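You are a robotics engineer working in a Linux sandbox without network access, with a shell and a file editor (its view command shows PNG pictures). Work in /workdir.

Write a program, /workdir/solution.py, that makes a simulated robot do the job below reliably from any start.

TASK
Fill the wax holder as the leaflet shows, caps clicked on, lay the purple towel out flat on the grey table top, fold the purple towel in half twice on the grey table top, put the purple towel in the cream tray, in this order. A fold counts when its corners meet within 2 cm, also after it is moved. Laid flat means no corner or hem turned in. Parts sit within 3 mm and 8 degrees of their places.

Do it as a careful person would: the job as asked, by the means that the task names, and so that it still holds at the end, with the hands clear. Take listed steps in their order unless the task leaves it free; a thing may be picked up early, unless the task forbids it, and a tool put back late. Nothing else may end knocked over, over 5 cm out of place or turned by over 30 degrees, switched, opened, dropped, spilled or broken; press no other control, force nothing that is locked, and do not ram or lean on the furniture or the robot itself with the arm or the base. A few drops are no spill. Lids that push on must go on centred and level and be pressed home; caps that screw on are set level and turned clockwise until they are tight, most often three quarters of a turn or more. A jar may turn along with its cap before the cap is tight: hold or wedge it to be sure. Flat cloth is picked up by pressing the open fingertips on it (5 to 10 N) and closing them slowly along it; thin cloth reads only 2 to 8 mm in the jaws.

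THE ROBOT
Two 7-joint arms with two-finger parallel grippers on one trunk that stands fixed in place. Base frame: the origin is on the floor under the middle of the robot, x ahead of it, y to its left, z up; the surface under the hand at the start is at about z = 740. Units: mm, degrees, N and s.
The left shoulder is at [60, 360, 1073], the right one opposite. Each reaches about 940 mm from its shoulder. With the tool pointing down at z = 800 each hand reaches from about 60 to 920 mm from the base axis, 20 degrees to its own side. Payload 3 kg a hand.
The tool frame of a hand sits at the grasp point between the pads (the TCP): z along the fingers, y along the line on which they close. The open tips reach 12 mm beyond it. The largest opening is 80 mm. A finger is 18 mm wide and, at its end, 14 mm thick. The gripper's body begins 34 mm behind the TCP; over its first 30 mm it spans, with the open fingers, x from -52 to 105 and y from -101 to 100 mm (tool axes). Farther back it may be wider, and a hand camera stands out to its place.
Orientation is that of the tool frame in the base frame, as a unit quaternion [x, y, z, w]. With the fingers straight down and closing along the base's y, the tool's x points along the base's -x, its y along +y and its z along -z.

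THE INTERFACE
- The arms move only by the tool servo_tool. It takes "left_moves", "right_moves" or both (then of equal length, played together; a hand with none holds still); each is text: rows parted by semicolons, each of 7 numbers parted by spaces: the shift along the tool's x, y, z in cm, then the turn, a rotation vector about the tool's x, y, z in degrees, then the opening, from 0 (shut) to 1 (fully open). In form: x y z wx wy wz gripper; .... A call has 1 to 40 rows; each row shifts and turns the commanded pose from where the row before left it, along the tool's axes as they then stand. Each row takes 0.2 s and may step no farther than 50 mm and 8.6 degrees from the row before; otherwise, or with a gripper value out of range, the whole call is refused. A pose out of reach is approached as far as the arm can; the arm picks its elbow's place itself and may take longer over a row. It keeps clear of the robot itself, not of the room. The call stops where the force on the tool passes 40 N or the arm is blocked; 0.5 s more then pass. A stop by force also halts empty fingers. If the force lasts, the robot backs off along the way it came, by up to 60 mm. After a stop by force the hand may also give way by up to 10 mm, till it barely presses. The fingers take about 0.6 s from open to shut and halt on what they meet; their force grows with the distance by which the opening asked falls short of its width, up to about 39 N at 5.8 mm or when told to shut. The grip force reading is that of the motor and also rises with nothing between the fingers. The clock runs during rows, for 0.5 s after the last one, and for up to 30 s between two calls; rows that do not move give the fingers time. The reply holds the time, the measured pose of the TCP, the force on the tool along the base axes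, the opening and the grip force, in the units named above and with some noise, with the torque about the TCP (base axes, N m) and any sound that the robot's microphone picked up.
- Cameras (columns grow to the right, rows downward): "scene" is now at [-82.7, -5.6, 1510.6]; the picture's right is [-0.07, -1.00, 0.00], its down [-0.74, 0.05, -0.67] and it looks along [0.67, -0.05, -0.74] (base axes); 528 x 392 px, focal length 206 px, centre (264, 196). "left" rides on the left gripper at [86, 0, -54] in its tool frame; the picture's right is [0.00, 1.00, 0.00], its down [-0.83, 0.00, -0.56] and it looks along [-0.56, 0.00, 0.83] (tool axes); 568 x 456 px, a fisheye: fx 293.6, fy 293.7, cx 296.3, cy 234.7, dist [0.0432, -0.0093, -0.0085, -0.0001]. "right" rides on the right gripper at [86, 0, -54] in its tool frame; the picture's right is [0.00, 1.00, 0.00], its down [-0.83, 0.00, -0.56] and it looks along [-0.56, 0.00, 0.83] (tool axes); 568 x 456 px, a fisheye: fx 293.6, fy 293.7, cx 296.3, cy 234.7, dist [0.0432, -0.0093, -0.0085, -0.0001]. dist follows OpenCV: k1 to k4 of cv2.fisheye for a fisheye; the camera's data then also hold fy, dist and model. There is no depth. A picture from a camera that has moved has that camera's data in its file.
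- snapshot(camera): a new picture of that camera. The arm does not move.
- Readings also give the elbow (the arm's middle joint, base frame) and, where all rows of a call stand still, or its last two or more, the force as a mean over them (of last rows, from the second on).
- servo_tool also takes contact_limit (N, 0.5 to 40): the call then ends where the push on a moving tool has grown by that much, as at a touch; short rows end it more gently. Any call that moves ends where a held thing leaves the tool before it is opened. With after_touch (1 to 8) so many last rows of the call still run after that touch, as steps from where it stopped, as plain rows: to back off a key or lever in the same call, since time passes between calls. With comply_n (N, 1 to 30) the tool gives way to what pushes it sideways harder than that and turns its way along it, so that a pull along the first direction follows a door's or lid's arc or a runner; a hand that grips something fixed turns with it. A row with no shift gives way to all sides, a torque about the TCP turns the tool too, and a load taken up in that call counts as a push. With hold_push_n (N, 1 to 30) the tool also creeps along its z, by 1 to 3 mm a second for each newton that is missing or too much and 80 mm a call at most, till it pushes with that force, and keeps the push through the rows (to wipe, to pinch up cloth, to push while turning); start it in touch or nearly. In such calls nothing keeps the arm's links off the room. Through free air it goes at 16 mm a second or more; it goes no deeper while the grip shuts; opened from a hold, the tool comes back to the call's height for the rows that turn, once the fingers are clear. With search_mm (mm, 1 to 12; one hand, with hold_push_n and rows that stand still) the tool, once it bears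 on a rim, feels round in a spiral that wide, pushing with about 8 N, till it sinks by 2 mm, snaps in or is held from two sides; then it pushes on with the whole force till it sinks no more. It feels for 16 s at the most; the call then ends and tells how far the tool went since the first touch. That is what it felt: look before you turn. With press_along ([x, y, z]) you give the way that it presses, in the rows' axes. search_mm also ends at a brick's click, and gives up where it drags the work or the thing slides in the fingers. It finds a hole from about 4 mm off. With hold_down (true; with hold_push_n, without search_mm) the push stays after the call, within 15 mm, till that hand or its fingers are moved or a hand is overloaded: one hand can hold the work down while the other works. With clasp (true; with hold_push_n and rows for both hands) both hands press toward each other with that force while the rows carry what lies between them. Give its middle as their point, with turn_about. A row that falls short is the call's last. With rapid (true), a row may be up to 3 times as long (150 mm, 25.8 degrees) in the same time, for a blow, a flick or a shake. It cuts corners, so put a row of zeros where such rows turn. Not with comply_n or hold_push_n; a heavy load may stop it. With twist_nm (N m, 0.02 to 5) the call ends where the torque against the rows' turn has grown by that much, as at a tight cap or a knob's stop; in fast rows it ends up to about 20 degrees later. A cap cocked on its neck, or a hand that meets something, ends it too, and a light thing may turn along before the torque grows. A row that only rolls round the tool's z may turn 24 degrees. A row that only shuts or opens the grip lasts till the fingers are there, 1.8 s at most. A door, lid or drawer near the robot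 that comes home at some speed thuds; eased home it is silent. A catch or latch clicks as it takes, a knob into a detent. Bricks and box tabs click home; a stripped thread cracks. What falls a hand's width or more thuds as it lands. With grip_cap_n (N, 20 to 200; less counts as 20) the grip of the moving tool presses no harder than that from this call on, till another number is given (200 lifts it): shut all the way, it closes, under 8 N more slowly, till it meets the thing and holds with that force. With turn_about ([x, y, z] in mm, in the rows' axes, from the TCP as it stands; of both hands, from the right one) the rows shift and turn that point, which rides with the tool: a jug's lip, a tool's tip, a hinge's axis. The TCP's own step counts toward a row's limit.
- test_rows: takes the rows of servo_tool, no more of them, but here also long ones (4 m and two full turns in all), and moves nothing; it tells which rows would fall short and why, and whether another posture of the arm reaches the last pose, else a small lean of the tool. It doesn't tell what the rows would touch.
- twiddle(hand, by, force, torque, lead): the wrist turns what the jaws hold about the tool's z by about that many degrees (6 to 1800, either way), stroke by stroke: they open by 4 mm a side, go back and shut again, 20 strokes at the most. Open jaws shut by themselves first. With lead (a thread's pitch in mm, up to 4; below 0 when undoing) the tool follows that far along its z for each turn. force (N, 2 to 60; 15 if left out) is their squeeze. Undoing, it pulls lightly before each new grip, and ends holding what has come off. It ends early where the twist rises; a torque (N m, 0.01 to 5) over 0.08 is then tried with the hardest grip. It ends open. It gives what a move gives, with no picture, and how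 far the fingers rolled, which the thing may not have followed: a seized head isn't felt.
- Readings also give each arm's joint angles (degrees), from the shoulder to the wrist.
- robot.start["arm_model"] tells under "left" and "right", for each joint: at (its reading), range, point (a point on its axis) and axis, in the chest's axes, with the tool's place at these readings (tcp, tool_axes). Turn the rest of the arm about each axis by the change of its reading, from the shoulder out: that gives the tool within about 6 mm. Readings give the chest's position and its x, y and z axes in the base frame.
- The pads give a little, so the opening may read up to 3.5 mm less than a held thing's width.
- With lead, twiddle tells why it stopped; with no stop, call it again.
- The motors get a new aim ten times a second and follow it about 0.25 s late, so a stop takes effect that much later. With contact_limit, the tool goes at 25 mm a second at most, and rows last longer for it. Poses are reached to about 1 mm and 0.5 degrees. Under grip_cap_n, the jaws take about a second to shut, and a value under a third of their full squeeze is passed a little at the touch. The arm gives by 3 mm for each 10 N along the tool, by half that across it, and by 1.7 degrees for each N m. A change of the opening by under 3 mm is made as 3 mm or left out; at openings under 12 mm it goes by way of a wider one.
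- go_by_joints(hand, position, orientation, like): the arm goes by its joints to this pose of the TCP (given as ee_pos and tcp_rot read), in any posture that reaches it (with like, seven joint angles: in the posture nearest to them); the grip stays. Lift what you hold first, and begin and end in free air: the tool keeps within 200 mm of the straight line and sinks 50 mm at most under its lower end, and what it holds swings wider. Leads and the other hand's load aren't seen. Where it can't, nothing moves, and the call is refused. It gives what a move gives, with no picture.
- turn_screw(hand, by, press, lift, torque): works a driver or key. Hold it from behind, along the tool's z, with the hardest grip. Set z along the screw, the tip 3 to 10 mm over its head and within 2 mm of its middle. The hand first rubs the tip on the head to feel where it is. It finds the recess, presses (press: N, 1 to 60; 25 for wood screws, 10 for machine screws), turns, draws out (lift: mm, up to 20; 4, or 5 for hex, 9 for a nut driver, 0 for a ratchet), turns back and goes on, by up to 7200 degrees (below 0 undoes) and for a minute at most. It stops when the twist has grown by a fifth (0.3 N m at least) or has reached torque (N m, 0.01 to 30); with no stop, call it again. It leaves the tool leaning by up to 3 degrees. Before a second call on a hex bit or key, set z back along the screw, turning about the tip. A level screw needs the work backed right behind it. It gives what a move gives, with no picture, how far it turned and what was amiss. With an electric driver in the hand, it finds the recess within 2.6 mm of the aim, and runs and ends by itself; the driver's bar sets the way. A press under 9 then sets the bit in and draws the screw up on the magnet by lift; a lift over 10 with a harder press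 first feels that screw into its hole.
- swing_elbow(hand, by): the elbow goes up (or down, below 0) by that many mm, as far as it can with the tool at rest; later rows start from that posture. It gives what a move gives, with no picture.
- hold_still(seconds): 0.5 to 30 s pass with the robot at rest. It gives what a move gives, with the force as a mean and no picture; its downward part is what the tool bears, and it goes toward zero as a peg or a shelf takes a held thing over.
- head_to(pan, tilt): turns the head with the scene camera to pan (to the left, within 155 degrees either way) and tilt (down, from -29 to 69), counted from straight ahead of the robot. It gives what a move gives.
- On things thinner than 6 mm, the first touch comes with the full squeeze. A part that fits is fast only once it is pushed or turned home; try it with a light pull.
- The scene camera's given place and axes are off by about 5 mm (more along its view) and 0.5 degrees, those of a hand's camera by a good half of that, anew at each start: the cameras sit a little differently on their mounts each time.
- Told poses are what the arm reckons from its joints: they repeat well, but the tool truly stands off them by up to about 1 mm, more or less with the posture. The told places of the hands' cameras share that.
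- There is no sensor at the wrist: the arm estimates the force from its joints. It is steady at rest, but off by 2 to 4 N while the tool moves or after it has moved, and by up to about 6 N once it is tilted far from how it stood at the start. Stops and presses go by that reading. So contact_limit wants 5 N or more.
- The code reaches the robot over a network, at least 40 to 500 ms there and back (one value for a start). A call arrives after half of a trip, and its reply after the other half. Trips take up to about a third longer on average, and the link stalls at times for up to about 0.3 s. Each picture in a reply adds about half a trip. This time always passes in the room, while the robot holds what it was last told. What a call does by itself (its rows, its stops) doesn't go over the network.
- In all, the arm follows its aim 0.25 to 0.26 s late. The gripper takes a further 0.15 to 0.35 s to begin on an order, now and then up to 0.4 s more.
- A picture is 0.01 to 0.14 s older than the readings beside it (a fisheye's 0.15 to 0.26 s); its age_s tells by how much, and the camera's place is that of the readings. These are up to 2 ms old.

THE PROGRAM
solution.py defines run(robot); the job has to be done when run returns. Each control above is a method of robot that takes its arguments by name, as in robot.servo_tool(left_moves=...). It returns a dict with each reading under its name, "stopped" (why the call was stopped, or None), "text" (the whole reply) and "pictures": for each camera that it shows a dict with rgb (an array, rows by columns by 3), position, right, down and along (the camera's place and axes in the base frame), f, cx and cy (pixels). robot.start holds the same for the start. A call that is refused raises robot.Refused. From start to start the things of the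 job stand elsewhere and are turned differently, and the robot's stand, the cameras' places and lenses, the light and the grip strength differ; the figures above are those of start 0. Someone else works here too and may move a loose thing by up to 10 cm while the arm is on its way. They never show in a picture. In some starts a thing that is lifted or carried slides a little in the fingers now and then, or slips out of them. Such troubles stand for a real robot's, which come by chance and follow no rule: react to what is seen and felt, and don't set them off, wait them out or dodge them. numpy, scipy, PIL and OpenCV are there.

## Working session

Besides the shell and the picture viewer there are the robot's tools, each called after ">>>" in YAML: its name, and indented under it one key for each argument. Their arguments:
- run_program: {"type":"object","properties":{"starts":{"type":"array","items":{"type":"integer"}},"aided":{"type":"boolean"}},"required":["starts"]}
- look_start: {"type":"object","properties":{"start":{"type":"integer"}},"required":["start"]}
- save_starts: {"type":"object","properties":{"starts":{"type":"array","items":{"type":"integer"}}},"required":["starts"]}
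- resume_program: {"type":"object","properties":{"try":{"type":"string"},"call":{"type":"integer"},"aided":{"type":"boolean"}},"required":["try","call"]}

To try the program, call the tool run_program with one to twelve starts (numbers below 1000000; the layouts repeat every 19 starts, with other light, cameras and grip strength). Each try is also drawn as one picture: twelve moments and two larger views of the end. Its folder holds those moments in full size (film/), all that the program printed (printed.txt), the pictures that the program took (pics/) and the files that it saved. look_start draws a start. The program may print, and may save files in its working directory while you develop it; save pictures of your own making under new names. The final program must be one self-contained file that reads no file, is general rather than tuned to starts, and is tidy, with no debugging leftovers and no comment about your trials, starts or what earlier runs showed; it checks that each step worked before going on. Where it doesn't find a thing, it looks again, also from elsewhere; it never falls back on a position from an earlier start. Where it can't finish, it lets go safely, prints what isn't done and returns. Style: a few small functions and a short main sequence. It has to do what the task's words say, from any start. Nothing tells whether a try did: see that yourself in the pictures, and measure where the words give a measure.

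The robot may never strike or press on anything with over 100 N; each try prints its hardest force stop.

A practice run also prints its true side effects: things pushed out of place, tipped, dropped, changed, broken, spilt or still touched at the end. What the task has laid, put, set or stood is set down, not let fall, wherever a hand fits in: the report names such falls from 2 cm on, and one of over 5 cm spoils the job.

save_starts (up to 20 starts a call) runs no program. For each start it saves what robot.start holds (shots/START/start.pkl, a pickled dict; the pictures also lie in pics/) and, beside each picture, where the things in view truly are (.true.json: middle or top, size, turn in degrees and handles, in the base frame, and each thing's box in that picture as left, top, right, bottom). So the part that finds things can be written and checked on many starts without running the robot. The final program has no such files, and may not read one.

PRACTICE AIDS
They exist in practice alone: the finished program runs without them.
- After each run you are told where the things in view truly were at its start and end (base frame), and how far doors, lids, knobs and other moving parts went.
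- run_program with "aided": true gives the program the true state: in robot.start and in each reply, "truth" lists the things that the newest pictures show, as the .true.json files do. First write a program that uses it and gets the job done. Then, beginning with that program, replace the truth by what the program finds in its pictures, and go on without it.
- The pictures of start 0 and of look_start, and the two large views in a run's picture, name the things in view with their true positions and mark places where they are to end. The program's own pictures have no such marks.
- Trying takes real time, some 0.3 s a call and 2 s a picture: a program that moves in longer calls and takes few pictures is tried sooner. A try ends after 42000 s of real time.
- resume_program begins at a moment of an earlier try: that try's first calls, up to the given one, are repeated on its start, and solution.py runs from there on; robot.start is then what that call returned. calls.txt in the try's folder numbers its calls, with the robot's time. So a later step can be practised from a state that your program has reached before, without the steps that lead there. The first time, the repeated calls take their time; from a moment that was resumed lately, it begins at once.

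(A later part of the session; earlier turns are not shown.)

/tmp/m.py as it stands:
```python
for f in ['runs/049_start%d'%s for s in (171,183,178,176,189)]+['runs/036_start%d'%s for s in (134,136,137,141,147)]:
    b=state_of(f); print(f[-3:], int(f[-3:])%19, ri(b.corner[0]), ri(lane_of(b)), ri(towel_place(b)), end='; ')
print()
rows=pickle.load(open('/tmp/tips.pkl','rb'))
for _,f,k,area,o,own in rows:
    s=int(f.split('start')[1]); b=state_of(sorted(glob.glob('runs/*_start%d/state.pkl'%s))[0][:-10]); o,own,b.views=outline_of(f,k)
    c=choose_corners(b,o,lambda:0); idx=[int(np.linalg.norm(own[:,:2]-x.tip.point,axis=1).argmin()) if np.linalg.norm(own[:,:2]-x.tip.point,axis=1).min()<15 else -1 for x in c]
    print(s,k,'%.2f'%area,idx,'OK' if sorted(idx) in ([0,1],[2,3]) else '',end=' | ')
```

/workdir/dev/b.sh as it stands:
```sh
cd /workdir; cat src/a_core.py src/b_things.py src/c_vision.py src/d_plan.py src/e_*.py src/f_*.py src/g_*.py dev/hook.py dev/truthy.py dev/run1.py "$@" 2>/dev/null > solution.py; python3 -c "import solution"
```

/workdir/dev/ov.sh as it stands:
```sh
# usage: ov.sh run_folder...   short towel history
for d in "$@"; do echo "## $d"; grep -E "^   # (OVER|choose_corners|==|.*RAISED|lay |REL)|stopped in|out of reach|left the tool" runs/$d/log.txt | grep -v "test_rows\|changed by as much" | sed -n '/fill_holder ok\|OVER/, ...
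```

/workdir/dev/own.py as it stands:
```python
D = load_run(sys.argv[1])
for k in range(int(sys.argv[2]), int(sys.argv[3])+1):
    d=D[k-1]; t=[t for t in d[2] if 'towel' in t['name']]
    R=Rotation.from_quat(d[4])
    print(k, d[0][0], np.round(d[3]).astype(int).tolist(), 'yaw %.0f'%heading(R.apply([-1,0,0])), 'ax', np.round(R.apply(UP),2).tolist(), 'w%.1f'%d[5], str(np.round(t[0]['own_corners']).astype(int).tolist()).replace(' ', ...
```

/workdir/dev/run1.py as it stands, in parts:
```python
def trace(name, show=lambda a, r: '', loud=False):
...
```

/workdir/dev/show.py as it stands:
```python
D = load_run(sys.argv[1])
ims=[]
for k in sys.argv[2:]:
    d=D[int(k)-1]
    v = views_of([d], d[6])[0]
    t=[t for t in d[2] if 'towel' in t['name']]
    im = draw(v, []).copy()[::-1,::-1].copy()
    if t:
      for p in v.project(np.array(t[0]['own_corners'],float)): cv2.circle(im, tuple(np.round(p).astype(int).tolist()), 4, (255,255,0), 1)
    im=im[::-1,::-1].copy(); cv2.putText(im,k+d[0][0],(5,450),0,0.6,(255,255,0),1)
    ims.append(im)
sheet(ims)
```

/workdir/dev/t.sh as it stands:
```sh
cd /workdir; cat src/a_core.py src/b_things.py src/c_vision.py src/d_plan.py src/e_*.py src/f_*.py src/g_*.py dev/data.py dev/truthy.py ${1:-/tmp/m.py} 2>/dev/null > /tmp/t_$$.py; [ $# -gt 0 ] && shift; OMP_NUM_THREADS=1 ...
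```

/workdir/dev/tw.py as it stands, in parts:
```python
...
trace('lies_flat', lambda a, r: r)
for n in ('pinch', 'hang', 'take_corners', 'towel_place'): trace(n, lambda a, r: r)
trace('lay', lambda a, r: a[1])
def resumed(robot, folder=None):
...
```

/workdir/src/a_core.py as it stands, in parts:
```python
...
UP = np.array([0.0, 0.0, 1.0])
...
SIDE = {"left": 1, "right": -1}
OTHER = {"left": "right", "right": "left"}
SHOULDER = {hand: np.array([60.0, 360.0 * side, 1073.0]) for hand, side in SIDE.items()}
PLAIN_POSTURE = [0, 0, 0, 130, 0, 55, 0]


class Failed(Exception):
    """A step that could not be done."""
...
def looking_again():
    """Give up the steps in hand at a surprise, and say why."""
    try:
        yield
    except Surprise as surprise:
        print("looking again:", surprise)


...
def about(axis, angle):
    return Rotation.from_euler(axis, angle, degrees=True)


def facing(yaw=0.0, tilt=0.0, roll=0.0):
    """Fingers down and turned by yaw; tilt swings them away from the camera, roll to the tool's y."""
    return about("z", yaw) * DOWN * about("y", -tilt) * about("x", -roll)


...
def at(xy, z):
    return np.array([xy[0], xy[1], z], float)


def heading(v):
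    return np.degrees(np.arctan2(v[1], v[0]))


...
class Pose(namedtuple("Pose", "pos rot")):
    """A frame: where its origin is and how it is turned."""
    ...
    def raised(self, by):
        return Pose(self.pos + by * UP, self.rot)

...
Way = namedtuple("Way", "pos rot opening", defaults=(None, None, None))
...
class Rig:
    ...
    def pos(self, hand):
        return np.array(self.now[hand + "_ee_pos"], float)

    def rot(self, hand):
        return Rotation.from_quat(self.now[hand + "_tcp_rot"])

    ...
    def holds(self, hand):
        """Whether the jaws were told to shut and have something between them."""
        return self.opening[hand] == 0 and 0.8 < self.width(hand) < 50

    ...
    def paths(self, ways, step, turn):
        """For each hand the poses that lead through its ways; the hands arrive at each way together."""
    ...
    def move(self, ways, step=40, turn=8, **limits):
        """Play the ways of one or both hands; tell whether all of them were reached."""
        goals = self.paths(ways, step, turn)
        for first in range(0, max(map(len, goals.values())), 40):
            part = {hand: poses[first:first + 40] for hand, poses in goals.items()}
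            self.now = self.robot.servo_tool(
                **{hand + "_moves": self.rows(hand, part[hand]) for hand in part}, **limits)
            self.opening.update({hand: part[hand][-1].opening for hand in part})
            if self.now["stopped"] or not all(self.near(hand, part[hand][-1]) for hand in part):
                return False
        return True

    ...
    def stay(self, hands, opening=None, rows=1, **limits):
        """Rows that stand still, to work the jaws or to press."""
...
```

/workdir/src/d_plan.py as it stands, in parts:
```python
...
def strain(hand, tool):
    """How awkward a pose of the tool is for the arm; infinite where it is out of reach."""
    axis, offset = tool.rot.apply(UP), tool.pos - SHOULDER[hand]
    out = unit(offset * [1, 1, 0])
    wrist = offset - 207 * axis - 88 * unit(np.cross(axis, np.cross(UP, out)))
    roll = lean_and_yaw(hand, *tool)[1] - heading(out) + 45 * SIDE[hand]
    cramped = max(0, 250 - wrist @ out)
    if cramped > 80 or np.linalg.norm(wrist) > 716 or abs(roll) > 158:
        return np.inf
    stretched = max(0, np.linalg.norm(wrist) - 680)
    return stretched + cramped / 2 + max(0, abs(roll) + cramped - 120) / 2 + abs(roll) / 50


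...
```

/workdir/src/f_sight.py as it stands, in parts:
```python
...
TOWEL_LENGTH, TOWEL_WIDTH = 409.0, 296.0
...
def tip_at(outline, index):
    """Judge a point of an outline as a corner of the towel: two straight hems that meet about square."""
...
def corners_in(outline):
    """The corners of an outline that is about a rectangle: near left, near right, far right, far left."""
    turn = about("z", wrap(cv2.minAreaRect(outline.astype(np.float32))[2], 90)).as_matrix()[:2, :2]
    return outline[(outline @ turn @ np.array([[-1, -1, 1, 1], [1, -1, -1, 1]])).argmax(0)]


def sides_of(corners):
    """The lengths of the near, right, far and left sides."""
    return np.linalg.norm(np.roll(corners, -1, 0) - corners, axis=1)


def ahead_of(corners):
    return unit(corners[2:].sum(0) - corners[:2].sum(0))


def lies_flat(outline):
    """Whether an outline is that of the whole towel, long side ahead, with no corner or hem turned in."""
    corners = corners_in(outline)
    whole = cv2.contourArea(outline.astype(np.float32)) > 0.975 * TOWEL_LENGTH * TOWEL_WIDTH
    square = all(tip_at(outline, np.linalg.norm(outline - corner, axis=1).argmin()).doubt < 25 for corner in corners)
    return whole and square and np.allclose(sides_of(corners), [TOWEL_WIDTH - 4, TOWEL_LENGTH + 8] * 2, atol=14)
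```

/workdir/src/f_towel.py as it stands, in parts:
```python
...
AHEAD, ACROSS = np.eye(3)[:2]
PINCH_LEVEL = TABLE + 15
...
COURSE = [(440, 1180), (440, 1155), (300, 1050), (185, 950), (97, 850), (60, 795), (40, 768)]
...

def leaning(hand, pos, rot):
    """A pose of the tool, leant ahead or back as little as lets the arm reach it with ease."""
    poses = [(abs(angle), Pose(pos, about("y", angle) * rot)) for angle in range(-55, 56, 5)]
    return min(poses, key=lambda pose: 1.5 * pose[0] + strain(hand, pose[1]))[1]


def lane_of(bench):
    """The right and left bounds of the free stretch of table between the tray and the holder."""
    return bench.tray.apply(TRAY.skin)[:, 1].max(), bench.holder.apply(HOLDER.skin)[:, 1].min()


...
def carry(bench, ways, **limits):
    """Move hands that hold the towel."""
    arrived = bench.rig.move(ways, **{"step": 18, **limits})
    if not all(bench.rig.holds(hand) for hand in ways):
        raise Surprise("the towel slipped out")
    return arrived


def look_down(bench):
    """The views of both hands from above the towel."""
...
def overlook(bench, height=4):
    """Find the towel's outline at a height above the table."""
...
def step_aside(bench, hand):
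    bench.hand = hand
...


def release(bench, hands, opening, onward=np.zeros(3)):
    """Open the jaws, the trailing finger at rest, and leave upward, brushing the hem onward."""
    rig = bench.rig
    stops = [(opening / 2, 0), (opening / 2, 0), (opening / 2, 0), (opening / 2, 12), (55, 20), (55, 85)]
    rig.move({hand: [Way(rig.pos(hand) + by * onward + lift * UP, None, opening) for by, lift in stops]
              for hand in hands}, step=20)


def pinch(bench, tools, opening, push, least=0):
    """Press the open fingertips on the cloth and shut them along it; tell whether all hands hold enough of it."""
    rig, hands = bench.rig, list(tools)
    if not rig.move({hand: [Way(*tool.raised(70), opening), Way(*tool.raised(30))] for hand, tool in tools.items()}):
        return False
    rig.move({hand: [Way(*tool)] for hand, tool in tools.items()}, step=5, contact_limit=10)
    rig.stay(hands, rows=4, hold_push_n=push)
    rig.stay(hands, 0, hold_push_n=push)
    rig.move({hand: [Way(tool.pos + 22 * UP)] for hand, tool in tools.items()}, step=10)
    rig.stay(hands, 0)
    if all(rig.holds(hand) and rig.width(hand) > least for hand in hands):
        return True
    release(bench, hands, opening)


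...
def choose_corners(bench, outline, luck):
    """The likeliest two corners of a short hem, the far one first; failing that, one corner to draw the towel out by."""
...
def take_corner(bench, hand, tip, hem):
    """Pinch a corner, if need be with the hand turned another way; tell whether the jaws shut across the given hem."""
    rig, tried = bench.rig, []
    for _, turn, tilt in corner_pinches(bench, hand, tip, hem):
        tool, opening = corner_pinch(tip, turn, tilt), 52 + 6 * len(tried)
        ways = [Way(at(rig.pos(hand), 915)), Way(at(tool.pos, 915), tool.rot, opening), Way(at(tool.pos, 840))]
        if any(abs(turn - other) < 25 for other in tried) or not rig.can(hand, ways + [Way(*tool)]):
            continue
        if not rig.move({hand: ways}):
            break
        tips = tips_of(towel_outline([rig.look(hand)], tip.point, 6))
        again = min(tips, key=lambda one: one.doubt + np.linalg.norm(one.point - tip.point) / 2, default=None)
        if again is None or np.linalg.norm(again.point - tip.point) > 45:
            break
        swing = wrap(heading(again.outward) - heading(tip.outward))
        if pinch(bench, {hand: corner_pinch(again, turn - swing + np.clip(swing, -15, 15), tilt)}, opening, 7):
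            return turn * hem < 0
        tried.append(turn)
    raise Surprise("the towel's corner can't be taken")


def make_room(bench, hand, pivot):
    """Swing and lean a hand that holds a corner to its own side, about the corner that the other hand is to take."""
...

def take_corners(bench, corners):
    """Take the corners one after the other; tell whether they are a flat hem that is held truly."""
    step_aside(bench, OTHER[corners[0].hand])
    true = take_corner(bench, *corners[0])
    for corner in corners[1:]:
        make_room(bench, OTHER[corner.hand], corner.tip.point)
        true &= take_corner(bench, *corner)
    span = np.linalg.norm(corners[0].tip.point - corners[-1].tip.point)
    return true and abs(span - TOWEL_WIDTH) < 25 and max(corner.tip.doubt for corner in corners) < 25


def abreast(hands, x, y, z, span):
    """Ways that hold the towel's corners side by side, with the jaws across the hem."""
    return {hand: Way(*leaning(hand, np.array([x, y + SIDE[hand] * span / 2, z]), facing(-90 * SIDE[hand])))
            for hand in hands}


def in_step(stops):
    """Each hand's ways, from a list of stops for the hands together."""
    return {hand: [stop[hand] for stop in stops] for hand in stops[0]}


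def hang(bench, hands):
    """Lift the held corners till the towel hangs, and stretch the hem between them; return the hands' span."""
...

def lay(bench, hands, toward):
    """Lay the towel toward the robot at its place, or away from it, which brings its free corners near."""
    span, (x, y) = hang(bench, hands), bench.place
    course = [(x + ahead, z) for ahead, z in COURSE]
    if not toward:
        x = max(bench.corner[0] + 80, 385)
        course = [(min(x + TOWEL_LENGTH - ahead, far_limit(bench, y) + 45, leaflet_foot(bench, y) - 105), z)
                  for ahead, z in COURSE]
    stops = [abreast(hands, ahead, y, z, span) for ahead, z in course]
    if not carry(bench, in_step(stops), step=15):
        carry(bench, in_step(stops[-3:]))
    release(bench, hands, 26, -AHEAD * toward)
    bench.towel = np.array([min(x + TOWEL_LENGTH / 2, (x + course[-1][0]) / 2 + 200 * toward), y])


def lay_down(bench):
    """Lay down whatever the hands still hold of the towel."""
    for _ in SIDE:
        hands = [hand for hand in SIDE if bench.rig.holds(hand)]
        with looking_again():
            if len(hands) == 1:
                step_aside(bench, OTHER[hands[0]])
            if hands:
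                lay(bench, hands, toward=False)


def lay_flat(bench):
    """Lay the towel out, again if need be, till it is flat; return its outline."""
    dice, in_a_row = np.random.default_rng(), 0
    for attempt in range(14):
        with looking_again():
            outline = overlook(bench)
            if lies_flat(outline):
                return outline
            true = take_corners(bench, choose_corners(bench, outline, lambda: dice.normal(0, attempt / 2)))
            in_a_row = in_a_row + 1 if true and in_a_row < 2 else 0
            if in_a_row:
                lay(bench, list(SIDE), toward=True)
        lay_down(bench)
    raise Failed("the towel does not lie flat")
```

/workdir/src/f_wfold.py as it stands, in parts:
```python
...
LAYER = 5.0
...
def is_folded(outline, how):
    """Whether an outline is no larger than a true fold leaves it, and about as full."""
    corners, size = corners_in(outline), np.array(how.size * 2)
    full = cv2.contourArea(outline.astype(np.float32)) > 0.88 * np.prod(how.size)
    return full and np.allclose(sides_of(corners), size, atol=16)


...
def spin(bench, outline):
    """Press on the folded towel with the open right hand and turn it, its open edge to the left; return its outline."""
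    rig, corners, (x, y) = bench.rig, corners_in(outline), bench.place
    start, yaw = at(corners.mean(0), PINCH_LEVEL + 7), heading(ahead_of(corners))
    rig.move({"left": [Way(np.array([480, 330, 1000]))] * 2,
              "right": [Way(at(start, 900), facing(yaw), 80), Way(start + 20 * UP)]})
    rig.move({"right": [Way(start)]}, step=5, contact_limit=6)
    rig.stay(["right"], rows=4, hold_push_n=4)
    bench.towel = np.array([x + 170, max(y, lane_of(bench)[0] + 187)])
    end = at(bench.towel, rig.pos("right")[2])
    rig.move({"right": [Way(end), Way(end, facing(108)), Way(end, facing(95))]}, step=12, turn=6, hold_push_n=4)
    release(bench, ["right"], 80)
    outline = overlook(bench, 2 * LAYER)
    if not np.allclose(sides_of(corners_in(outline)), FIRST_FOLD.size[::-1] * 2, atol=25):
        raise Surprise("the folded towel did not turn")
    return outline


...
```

```bash
cd /workdir; grep -E "^(7[0-9]|83) " runs/051_start183/log.txt | sed "s/'//g" | cut -c1-420 | tail -8; grep -B4 -A3 "REL" runs/051_start183/log.txt | head -9 | sed "s/'//g" | cut -c1-250; sh dev/t.sh dev/own.py runs/051_start183 6 7; sh dev/t.sh dev/show.py runs/051_start183 6 7 11
```

```text
73 servo_tool {} | l n27 [500.4,35.3,1180.5] F[2.0,-0.8,-0.9] w4.3/32.3 j[-81,6,120,106,-6,77,-49] | r n27 [501.2,-156.1,1179.5] F[2.4,-0.3,0.1] w4.3/31.8 j[22,-14,2,118,1,76,-66] t664.9 []
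74 servo_tool {contact_limit: 5} | l n26 [499.4,66.0,1180.1] F[2.0,-3.5,-0.7] w4.3/31.8 j[-82,13,121,109,-11,78,-48] | r n26 [500.1,-187.8,1178.4] F[1.1,0.3,0.6] w4.3/31.9 j[21,-16,1,120,0,76,-69] t669.6 ["stopped in row 20 (left hand): the force on the tool changed by as much as was asked; the commanded pose now lies on the rows line, as far along as the tool got"]
75 servo_tool {} | l n40 [490.7,65.4,958.6] F[2.1,-1.0,0.5] w4.3/31.8 j[-78,-12,111,131,16,46,-67] | r n40 [491.3,-185.0,958.9] F[1.8,0.5,1.2] w4.3/32.0 j[20,-4,2,142,0,42,-68] t678.4 []
76 servo_tool {} | l n18 [334.7,65.7,769.4] F[2.3,-1.6,1.5] w4.3/32.6 j[-89,-25,147,149,54,16,-83] | r n18 [336.4,-183.6,768.8] F[0.2,1.8,3.1] w4.3/32.1 j[31,14,-1,166,-10,0,-50] t683.0 []
77 servo_tool {} | l n11 [280.0,64.7,804.6] F[2.5,-1.3,-0.7] w26.4/0.0 j[-67,-15,131,158,45,16,-69] | r n11 [280.7,-183.1,798.2] F[0.8,0.2,-0.7] w26.4/0.0 j[2,3,27,174,-32,3,-29] t685.6 [right hand out of reach, approached as far as the arm can: row 8 (row 8: joint 4 at its end (1 is at the shoulder); short by 5.0 mm and 0.0 degrees)]
78 servo_tool {} | l n10 [280.0,64.8,841.4] F[1.4,-0.9,-1.6] w26.4/0.1 j[-40,-4,96,162,12,18,-45] | r n10 [280.8,-183.3,798.0] F[0.4,-0.1,-0.9] w26.4/0.1 j[2,4,27,174,-32,3,-29] t686.9 [right hand out of reach, approached as far as the arm can: row 1 (row 1: joint 4 at its end (1 is at the shoulder); short by 38.0 mm and 0.0 degrees)]
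79 hold_still {seconds: 0.5} t688.1 []
83 servo_tool {} | r n22 [281.1,-183.5,798.1] F[0.5,0.1,-0.9] w80.0/0.0 j[2,4,27,174,-32,3,-29] t692.4 [right hand out of reach, approached as far as the arm can: row 1 (row 1: joint 4 at its end (1 is at the shoulder); short by 44.0 mm and 0.0 degrees)]
25 servo_tool {hold_push_n: 7} | r n4 [393.8,-45.0,759.2] F[-0.2,-3.0,7.8] w52.1/0.7 j[29,26,10,142,-22,13,20] t561.0 []
26 servo_tool {hold_push_n: 7} | r n1 [393.7,-45.2,758.8] F[1.0,-2.7,7.2] w0.0/15.0 j[29,26,11,142,-22,13,19] t566.8 []
27 servo_tool {} | r n2 [392.2,-45.6,775.0] F[-0.9,-1.7,0.2] w0.0/15.0 j[27,23,13,143,-20,15,18] t567.9 []
28 servo_tool {} | r n1 [392.4,-45.5,775.5] F[-0.3,-1.4,0.3] w0.0/14.8 j[27,23,13,143,-20,15,18] t568.9 []
   # REL d004 [([392,-46,776], 0.0)]
29 servo_tool {} | r n9 [392.9,-45.2,860.3] F[0.2,-0.8,2.2] w51.8/0.2 j[20,9,22,146,-8,26,9] t572.0 []
   # pinch 45.1s None
30 test_rows {} tNone [every row is in reach]
--
6 l [494, 51, 1000] yaw -90 ax [0.0, 0.17, -0.99] w80.0 [[518,-177,743],[366,9,753],[605,68,760],[577,-212,755]]
7 r [494, -169, 1001] yaw 90 ax [0.0, -0.17, -0.98] w79.4 [[518,-177,743],[366,9,753],[605,68,760],[577,-212,755]]
```

View /workdir/dev/a.png

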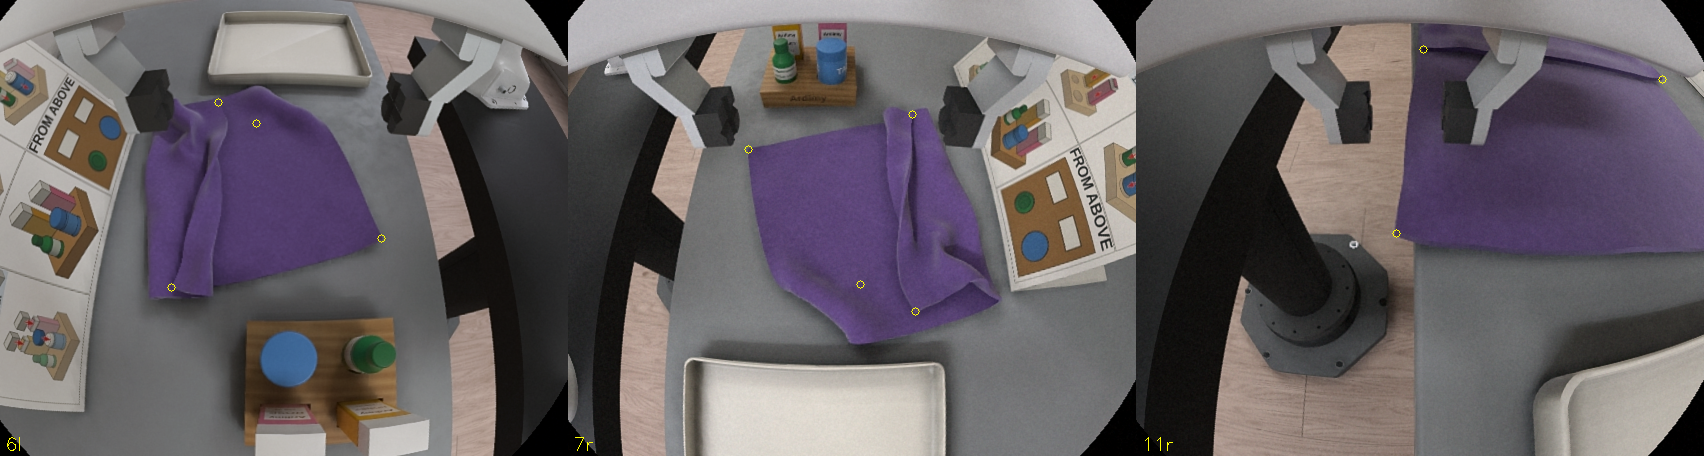

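```bash
cd /workdir && python3 - <<'EOF'
p='src/d_plan.py'; s=open(p).read()
s=s.replace("""    cramped = max(0, 250 - wrist @ out)
    if cramped > 80 or np.linalg.norm(wrist) > 716 or abs(roll) > 158:
        return np.inf
    stretched = max(0, np.linalg.norm(wrist) - 680)
    return stretched + cramped / 2 + max(0, abs(roll) + cramped - 120) / 2 + abs(roll) / 50
""","""    cramped = max(0, 255 - np.linalg.norm(wrist[:2]))
    if cramped > 85 or wrist @ out < 140 or np.linalg.norm(wrist) > 716 or abs(roll) > 158:
        return np.inf
    stretched = max(0, np.linalg.norm(wrist) - 680)
    return stretched + cramped ** 2 / 40 + max(0, abs(roll) + cramped - 120) / 2 + abs(roll) / 50
""")
open(p,'w').write(s)
p='src/a_core.py'; s=open(p).read()
s=s.replace("""        goals = self.paths(ways, step, turn)
        for first""","""        for hand in ways:
            if self.now[hand + "_joint angles"][3] > FOLDED_ELBOW:
                self.now = self.robot.swing_elbow(hand=hand, by=-120)
        goals = self.paths(ways, step, turn)
        for first""")
s=s.replace("PLAIN_POSTURE = [0, 0, 0, 130, 0, 55, 0]\n","PLAIN_POSTURE = [0, 0, 0, 130, 0, 55, 0]\nFOLDED_ELBOW = 173  # an arm bent this far gets stuck unless its elbow is swung aside\n")
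open(p,'w').write(s)

p='src/f_towel.py'; s=open(p).read()
a=s.index('def release'); b=s.index('def pinch')
s=s[:a]+'''def release(bench, hands, opening, onward=np.zeros(3)):
    """Open the jaws, the trailing finger at rest, and leave upward, brushing the hem onward."""
    rig = bench.rig
    stops = [(opening / 2, 0), (opening / 2, 0), (opening / 2, 0), (opening / 2, 12), (55, 20), (55, 85)]
    rig.move({hand: [Way(*leaning(hand, rig.pos(hand) + by * onward + lift * UP, rig.rot(hand), 20 * (lift > 0)), opening)
                     for by, lift in stops] for hand in hands}, step=20)


def slide(bench, starts, ways):
    """Press on the cloth with the open fingertips and slide it over the table."""
    rig, hands = bench.rig, list(starts)
    if rig.move({hand: [Way(*start.raised(130), 80), Way(*start.raised(20))] for hand, start in starts.items()}):
        rig.move({hand: [Way(*start)] for hand, start in starts.items()}, step=5, contact_limit=6)
        rig.stay(hands, rows=4, hold_push_n=4)
        rig.move({hand: [Way(at(way.pos, rig.pos(hand)[2]), way.rot) for way in ways[hand]] for hand in hands},
                 step=12, turn=6, hold_push_n=4)
        release(bench, hands, 80)


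'''+s[b:]
s=s.replace('''def leaning(hand, pos, rot):
    """A pose of the tool, leant ahead or back as little as lets the arm reach it with ease."""
    poses = [(abs(angle), Pose(pos, about("y", angle) * rot)) for angle in range(-55, 56, 5)]''','''def leaning(hand, pos, rot, most=55):
    """A pose of the tool, leant ahead or back as little as lets the arm reach it with ease."""
    poses = [(abs(angle), Pose(pos, about("y", angle) * rot)) for angle in sorted(range(-most, most + 1, 5), key=abs)]''')
s=s.replace('''"""Pinch a corner, if need be with the hand turned another way; tell whether the jaws shut across the given hem."""''','''"""Pinch a corner; where that fails, try again with the hand turned another way."""''')
s=s.replace("            return turn * hem < 0\n","            return\n")
a=s.index('def take_corners'); b=s.index('def abreast')
s=s[:a]+'''def take_corners(bench, corners):
    step_aside(bench, OTHER[corners[0].hand])
    take_corner(bench, *corners[0])
    for corner in corners[1:]:
        make_room(bench, OTHER[corner.hand], corner.tip.point)
        take_corner(bench, *corner)


def draw_nearer(bench, outline):
    """Slide a spread towel whose best corners lie too far ahead toward the robot; tell whether that was needed."""
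    corners = corners_in(outline)
    near_flaw, _, far_flaw, _ = abs(sides_of(corners) - TOWEL_WIDTH) + [
        doubt_at(outline, corners[i]) + doubt_at(outline, corners[i - 3]) for i in range(4)]
    by = corners[2:, 0].max() - 785
    if by < 15 or far_flaw > min(45, near_flaw - 15) or area_of(outline) < 0.6:
        return False
    starts = {hand: Pose(np.array([740, corners[2:, 1].mean() + 85 * side, PINCH_LEVEL]), facing(-90 * side))
              for hand, side in SIDE.items()}
    slide(bench, starts, {hand: [Way(start.pos - by * AHEAD)] for hand, start in starts.items()})
    return True


'''+s[b:]
a=s.index('def lay(')
s=s[:a]+'''def lay_down(bench):
    """Lay what the hands hold of the towel at its place, drawing it toward the robot."""
    x, y = bench.place
    for _ in SIDE:
        hands = [hand for hand in SIDE if bench.rig.holds(hand)]
        if not hands:
            return
        with looking_again():
            if len(hands) == 1:
                step_aside(bench, OTHER[hands[0]])
            span = hang(bench, hands)
            stops = [abreast(hands, min(x + ahead, 945 if span else 860), y, z, span) for ahead, z in COURSE]
            if not carry(bench, in_step(stops), step=15):
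                carry(bench, in_step(stops[-3:]))
            release(bench, hands, 26, -AHEAD)
            bench.towel = np.array([x + TOWEL_LENGTH / 2, y])


def lay_flat(bench):
    """Lay the towel out, again if need be, till it is flat; return its outline."""
    dice = np.random.default_rng()
    for attempt in range(14):
        with looking_again():
            outline = overlook(bench)
            if lies_flat(outline):
                return outline
            if draw_nearer(bench, outline):
                outline = overlook(bench)
            take_corners(bench, choose_corners(bench, outline, lambda: dice.normal(0, attempt / 2)))
        lay_down(bench)
    raise Failed("the towel does not lie flat")
'''
open(p,'w').write(s)

p='src/f_sight.py'; s=open(p).read()
a=s.index('def lies_flat')
s=s[:a]+'''def doubt_at(outline, point):
    return tip_at(outline, np.linalg.norm(outline - point, axis=1).argmin()).doubt


def area_of(outline):
    """The share of the whole towel that an outline takes in."""
    return cv2.contourArea(outline.astype(np.float32)) / TOWEL_LENGTH / TOWEL_WIDTH


def lies_flat(outline):
    """Whether an outline is that of the whole towel, long side ahead, with no corner or hem turned in."""
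    corners = corners_in(outline)
    return (area_of(outline) > 0.975 and max(doubt_at(outline, corner) for corner in corners) < 25
            and np.allclose(sides_of(corners), [TOWEL_WIDTH - 4, TOWEL_LENGTH + 8] * 2, atol=14))
'''
open(p,'w').write(s)

p='src/f_wfold.py'; s=open(p).read()
a=s.index('    rig, corners, (x, y) = bench.rig, corners_in(outline), bench.place'); b=s.index('    outline = overlook(bench, 2 * LAYER)')
s=s[:a]+'''    corners, (x, y) = corners_in(outline), bench.place
    start = Pose(at(corners.mean(0), PINCH_LEVEL + 7), facing(heading(ahead_of(corners))))
    bench.towel = np.array([x + 170, max(y, lane_of(bench)[0] + 187)])
    bench.rig.move({"left": [Way(np.array([480, 330, 1000]))]})
    slide(bench, {"right": start}, {"right": [Way(bench.towel, rot) for rot in (start.rot, facing(108), facing(95))]})
'''+s[b:]
s=s.replace("""    full = cv2.contourArea(outline.astype(np.float32)) > 0.88 * np.prod(how.size)
    return full and np.allclose""","""    return area_of(outline) > 0.44 / how.layers and np.allclose""")
open(p,'w').write(s)
p='dev/tw.py'; s=open(p).read()
s=s.replace("'take_corners', 'towel_place'): trace(n, lambda a, r: r)\ntrace('lay', lambda a, r: a[1])","'take_corners', 'towel_place', 'draw_nearer'): trace(n, lambda a, r: r)")
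open(p,'w').write(s)
EOF
sed -i 's/|lay |REL)/|hang |draw_nearer .*True|REL)/' dev/ov.sh
cat > dev/x8.py <<'EOF'
VERB=True
def run(robot):
    bench = resumed(robot); rig = bench.rig
    print(rig.now['right_elbow']); look_down(bench); print(rig.now['right_elbow'])
EOF
sh dev/b.sh dev/tw.py dev/x8.py
```

```text
(no output)
```

>>> resume_program:
  try: "051_start183"
  call: 354
  aided: true

```text
start 183: the program ran to its end; ended at 693 s after 6 calls; force stops 0; side effects: none; picture: runs/052_start183/film.png
truly, at the start (base frame, mm): wooden holder middle [448.0, 165.0, 757.0], turned -1.0 degrees; yellow wax cartridge middle [567.0, 313.0, 800.0], turned -175.0 degrees; pink wax cartridge middle [760.0, 365.0, 800.0], turned -33.0 degrees; green oil bottle middle [639.0, 441.0, 788.0], turned -133.0 degrees; blue talc shaker middle [692.0, 276.0, 780.0], turned -173.0 degrees; cartridge cap middle [809.0, 297.0, 753.0], turned 166.0 degrees; cartridge cap middle [625.0, 125.0, 753.0], turned -76.0 degrees; talc cap middle [446.0, 298.0, 748.0], turned 98.0 degrees; purple towel middle [500.0, -66.0, 769.0], its own corners [[436.0, -130.0, 743.0], [536.0, -70.0, 744.0], [603.0, 44.0, 754.0], [366.0, -45.0, 743.0]], 27% lying open; grey table top top [660.0, -50.0, 740.0], turned -90.0 degrees; cream tray inside top [465.0, -385.0, 744.0], turned -90.0 degrees; waxing leaflet middle [808.0, 13.0, 873.0], turned -91.0 degrees; cream tray middle [465.0, -385.0, 754.0], turned -90.0 degrees
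truly, at the end (base frame, mm): wooden holder middle [448.0, 165.0, 757.0], turned -1.0 degrees; yellow wax cartridge middle [413.0, 198.0, 806.0], turned 179.0 degrees; pink wax cartridge middle [485.0, 197.0, 806.0], turned 179.0 degrees; green oil bottle middle [411.0, 138.0, 794.0], turned 175.0 degrees; blue talc shaker middle [484.0, 137.0, 786.0], turned -108.0 degrees; cartridge cap middle [485.0, 197.0, 859.0], turned 179.0 degrees; talc cap middle [484.0, 137.0, 825.0], turned 123.0 degrees; purple towel middle [433.0, -36.0, 745.0], its own corners [[567.0, -219.0, 743.0], [276.0, -204.0, 747.0], [294.0, -17.0, 749.0], [586.0, 6.0, 754.0]], 75% lying open; grey table top top [660.0, -50.0, 740.0], turned -90.0 degrees; cream tray middle [465.0, -385.0, 754.0], turned -90.0 degrees
[151.1, -319.0, 1383.9]
1 swing_elbow {'hand': 'right', 'by': -120} t688.0 ['right hand out of reach, approached as far as the arm can: row 1']
2 servo_tool {} | l n10 [280.1,64.8,868.8] F[1.3,-0.4,0.5] w26.4/0.1 j[-13,-15,73,161,32,27,-59] | r n10 [280.9,-183.7,798.3] F[1.4,-0.4,-0.5] w26.4/0.0 j[2,4,27,174,-32,3,-30] t689.2 ['right hand out of reach, approached as far as the arm can: row 1 (row 1: joint 4 at its end (1 is at the shoulder); short by 38.0 mm and 0.0 degrees)']
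3 hold_still {'seconds': 0.5} t690.5 []
4 snapshot {'camera': 'left'} tNone 
5 hold_still {'seconds': 0.5} t692.1 []
6 snapshot {'camera': 'right'} tNone 
[151.1, -319.0, 1383.9]
```

```bash
cd /workdir && wc -l src/*.py && cat src/a_core.py
```

```text
  231 src/a_core.py
  122 src/b_things.py
  258 src/c_vision.py
  126 src/d_plan.py
  405 src/e_holder.py
   82 src/f_sight.py
  261 src/f_towel.py
  126 src/f_wfold.py
   30 src/g_main.py
 1641 total
"""Fill the wax holder, then lay the towel flat, fold it twice and put it in the tray.

Lengths are in mm and angles in degrees, in the robot's base frame.
"""
from collections import namedtuple
from contextlib import contextmanager
from functools import lru_cache
from itertools import product

import cv2
import numpy as np
from scipy import ndimage
from scipy.spatial import cKDTree
from scipy.spatial.transform import Rotation

TABLE = 740.0
TABLE_SIZE = np.array([730.0, 1380.0])
ABOVE_PARTS = 884.0
HIGH = 1060.0  # the fingers clear all that stands on the table
UP = np.array([0.0, 0.0, 1.0])
DOWN = Rotation.from_quat([0, 1, 0, 0])
SIDE = {"left": 1, "right": -1}
OTHER = {"left": "right", "right": "left"}
SHOULDER = {hand: np.array([60.0, 360.0 * side, 1073.0]) for hand, side in SIDE.items()}
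PLAIN_POSTURE = [0, 0, 0, 130, 0, 55, 0]
FOLDED_ELBOW = 173  # an arm bent this far gets stuck unless its elbow is swung aside


class Failed(Exception):
    """A step that could not be done."""


class Surprise(Exception):
    """Something is not as it was last seen; a fresh look may put it right."""


@contextmanager
def looking_again():
    """Give up the steps in hand at a surprise, and say why."""
    try:
        yield
    except Surprise as surprise:
        print("looking again:", surprise)


# ---------------------------------------------------------------- geometry

def about(axis, angle):
    return Rotation.from_euler(axis, angle, degrees=True)


def facing(yaw=0.0, tilt=0.0, roll=0.0):
    """Fingers down and turned by yaw; tilt swings them away from the camera, roll to the tool's y."""
    return about("z", yaw) * DOWN * about("y", -tilt) * about("x", -roll)


def unit(v):
    return np.asarray(v, float) / (np.linalg.norm(v) + 1e-12)


def at(xy, z):
    return np.array([xy[0], xy[1], z], float)


def heading(v):
    return np.degrees(np.arctan2(v[1], v[0]))


def wrap(angle, period=360.0):
    return (angle + period / 2) % period - period / 2


class Pose(namedtuple("Pose", "pos rot")):
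    """A frame: where its origin is and how it is turned."""

    def __mul__(self, other):
        return Pose(self.apply(other.pos), self.rot * other.rot)

    def apply(self, points):
        return self.pos + np.asarray(points, float) @ self.rot.as_matrix().T

    def inv(self):
        return Pose(-self.rot.inv().apply(self.pos), self.rot.inv())

    def raised(self, by):
        return Pose(self.pos + by * UP, self.rot)

    def tilt(self):
        return np.degrees(np.arccos(np.clip(self.rot.apply(UP)[2], -1, 1)))


def standing(x, y, yaw=0.0, z=TABLE):
    return Pose(np.array([x, y, z], float), about("z", yaw))


def nudge(change):
    """The frame for a shift in mm and a turn in degrees."""
    return Pose(np.array(change[:3], float), Rotation.from_rotvec(change[3:], degrees=True))


def lean_and_yaw(hand, pos, rot):
    """Split an orientation into a lean and the yaw that lies within the wrist's range."""
    axis = rot.apply(UP)
    lean = np.cross(-UP, axis)
    lean *= np.arctan2(np.linalg.norm(lean), -axis[2]) / (np.linalg.norm(lean) + 1e-12)
    yaw = heading((Rotation.from_rotvec(-lean) * rot).apply([-1, 0, 0]))
    middle = heading(pos - SHOULDER[hand]) - 45 * SIDE[hand]
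    return lean, middle + wrap(yaw - middle)


# ---------------------------------------------------------------- arms

Way = namedtuple("Way", "pos rot opening", defaults=(None, None, None))


def path(hand, start, ways, step, turn, least_rows=1):
    """Poses, one for each row, that lead from the start through the ways."""
    poses = [start]
    for way in ways:
        last = poses[-1]
        way = Way(*(old if new is None else new for old, new in zip(last, way)))
        lean, yaw = lean_and_yaw(hand, last.pos, last.rot)
        to_lean, to_yaw = lean_and_yaw(hand, way.pos, way.rot)
        angle = abs(to_yaw - yaw) + np.degrees(np.linalg.norm(to_lean - lean))
        rows = int(np.ceil(max(np.linalg.norm(way.pos - last.pos) / step, angle / turn, least_rows)))
        for s in np.arange(1, rows + 1) / rows:
            rot = Rotation.from_rotvec(lean + s * (to_lean - lean)) * facing(yaw + s * (to_yaw - yaw))
            poses.append(Way(last.pos + s * (way.pos - last.pos), rot, way.opening))
    return poses[1:]


class Rig:
    """The robot, with its latest readings and the corrections for its hand cameras."""

    def __init__(self, robot):
        self.robot = robot
        self.now = robot.start
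        self.opening = {hand: self.width(hand) for hand in SIDE}
        self.mount = {hand: np.zeros(6) for hand in SIDE}

    def pos(self, hand):
        return np.array(self.now[hand + "_ee_pos"], float)

    def rot(self, hand):
        return Rotation.from_quat(self.now[hand + "_tcp_rot"])

    def width(self, hand):
        return self.now[hand + "_grip_width"]

    def holds(self, hand):
        """Whether the jaws were told to shut and have something between them."""
        return self.opening[hand] == 0 and 0.8 < self.width(hand) < 50

    def tool(self, hand):
        return Pose(self.pos(hand), self.rot(hand))

    def heard(self, sound):
        return any(line.startswith("heard") and sound in line for line in self.now["text"].splitlines())

    def wait(self, seconds):
        self.now = self.robot.hold_still(seconds=seconds)

    def look(self, hand):
        self.wait(0.5)
        picture = self.robot.snapshot(camera=hand)["pictures"][hand]
        return View(picture, self.tool(hand), self.width(hand), self.mount[hand])

    def paths(self, ways, step, turn):
        """For each hand the poses that lead through its ways; the hands arrive at each way together."""
        poses = {hand: [Way(*self.tool(hand), self.opening[hand])] for hand in ways}
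        for stops in zip(*ways.values()):
            rows = max(len(path(hand, poses[hand][-1], [stop], step, turn)) for hand, stop in zip(ways, stops))
            for hand, stop in zip(ways, stops):
                poses[hand] += path(hand, poses[hand][-1], [stop], step, turn, rows)
        return {hand: poses[hand][1:] for hand in ways}

    def rows(self, hand, poses):
        pos, rot, rows = self.pos(hand), self.rot(hand), []
        for pose in poses:
            shift = rot.inv().apply(pose.pos - pos) / 10
            turn = (rot.inv() * pose.rot).as_rotvec(degrees=True)
            rows.append(" ".join("%.4f" % v for v in (*shift, *turn, np.clip(pose.opening / 80, 0, 1))))
            pos, rot = pose.pos, pose.rot
        return "; ".join(rows)

    def move(self, ways, step=40, turn=8, **limits):
        """Play the ways of one or both hands; tell whether all of them were reached."""
        for hand in ways:
            if self.now[hand + "_joint angles"][3] > FOLDED_ELBOW:
                self.now = self.robot.swing_elbow(hand=hand, by=-120)
        goals = self.paths(ways, step, turn)
        for first in range(0, max(map(len, goals.values())), 40):
            part = {hand: poses[first:first + 40] for hand, poses in goals.items()}
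            self.now = self.robot.servo_tool(
                **{hand + "_moves": self.rows(hand, part[hand]) for hand in part}, **limits)
            self.opening.update({hand: part[hand][-1].opening for hand in part})
            if self.now["stopped"] or not all(self.near(hand, part[hand][-1]) for hand in part):
                return False
        return True

    def near(self, hand, pose):
        off = (self.rot(hand).inv() * pose.rot).magnitude()
        return np.linalg.norm(self.pos(hand) - pose.pos) < 8 and np.degrees(off) < 4

    def stay(self, hands, opening=None, rows=1, **limits):
        """Rows that stand still, to work the jaws or to press."""
        for hand in hands:
            self.opening[hand] = self.opening[hand] if opening is None else opening
        self.now = self.robot.servo_tool(**{
            hand + "_moves": "; ".join(["0 0 0 0 0 0 %.4f" % min(self.opening[hand] / 80, 1)] * rows)
            for hand in hands}, **limits)
        return not self.now["stopped"]

    def can(self, hand, ways):
        """Whether the arm could follow the ways from its present posture."""
        rows = self.rows(hand, self.paths({hand: ways}, 400, 90)[hand])
        try:
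            return "fall short" not in self.robot.test_rows(**{hand + "_moves": rows})["text"]
        except self.robot.Refused:
            return False

    def wound(self, hand):
        """Whether the elbow has wandered far from its plain posture."""
        return abs(self.now[hand + "_joint angles"][2]) > 30

    def unwind(self, hand):
        try:
            self.now = self.robot.go_by_joints(hand=hand, position=self.pos(hand).tolist(), like=PLAIN_POSTURE,
                                               orientation=self.rot(hand).as_quat().tolist())
        except self.robot.Refused:
            pass
```

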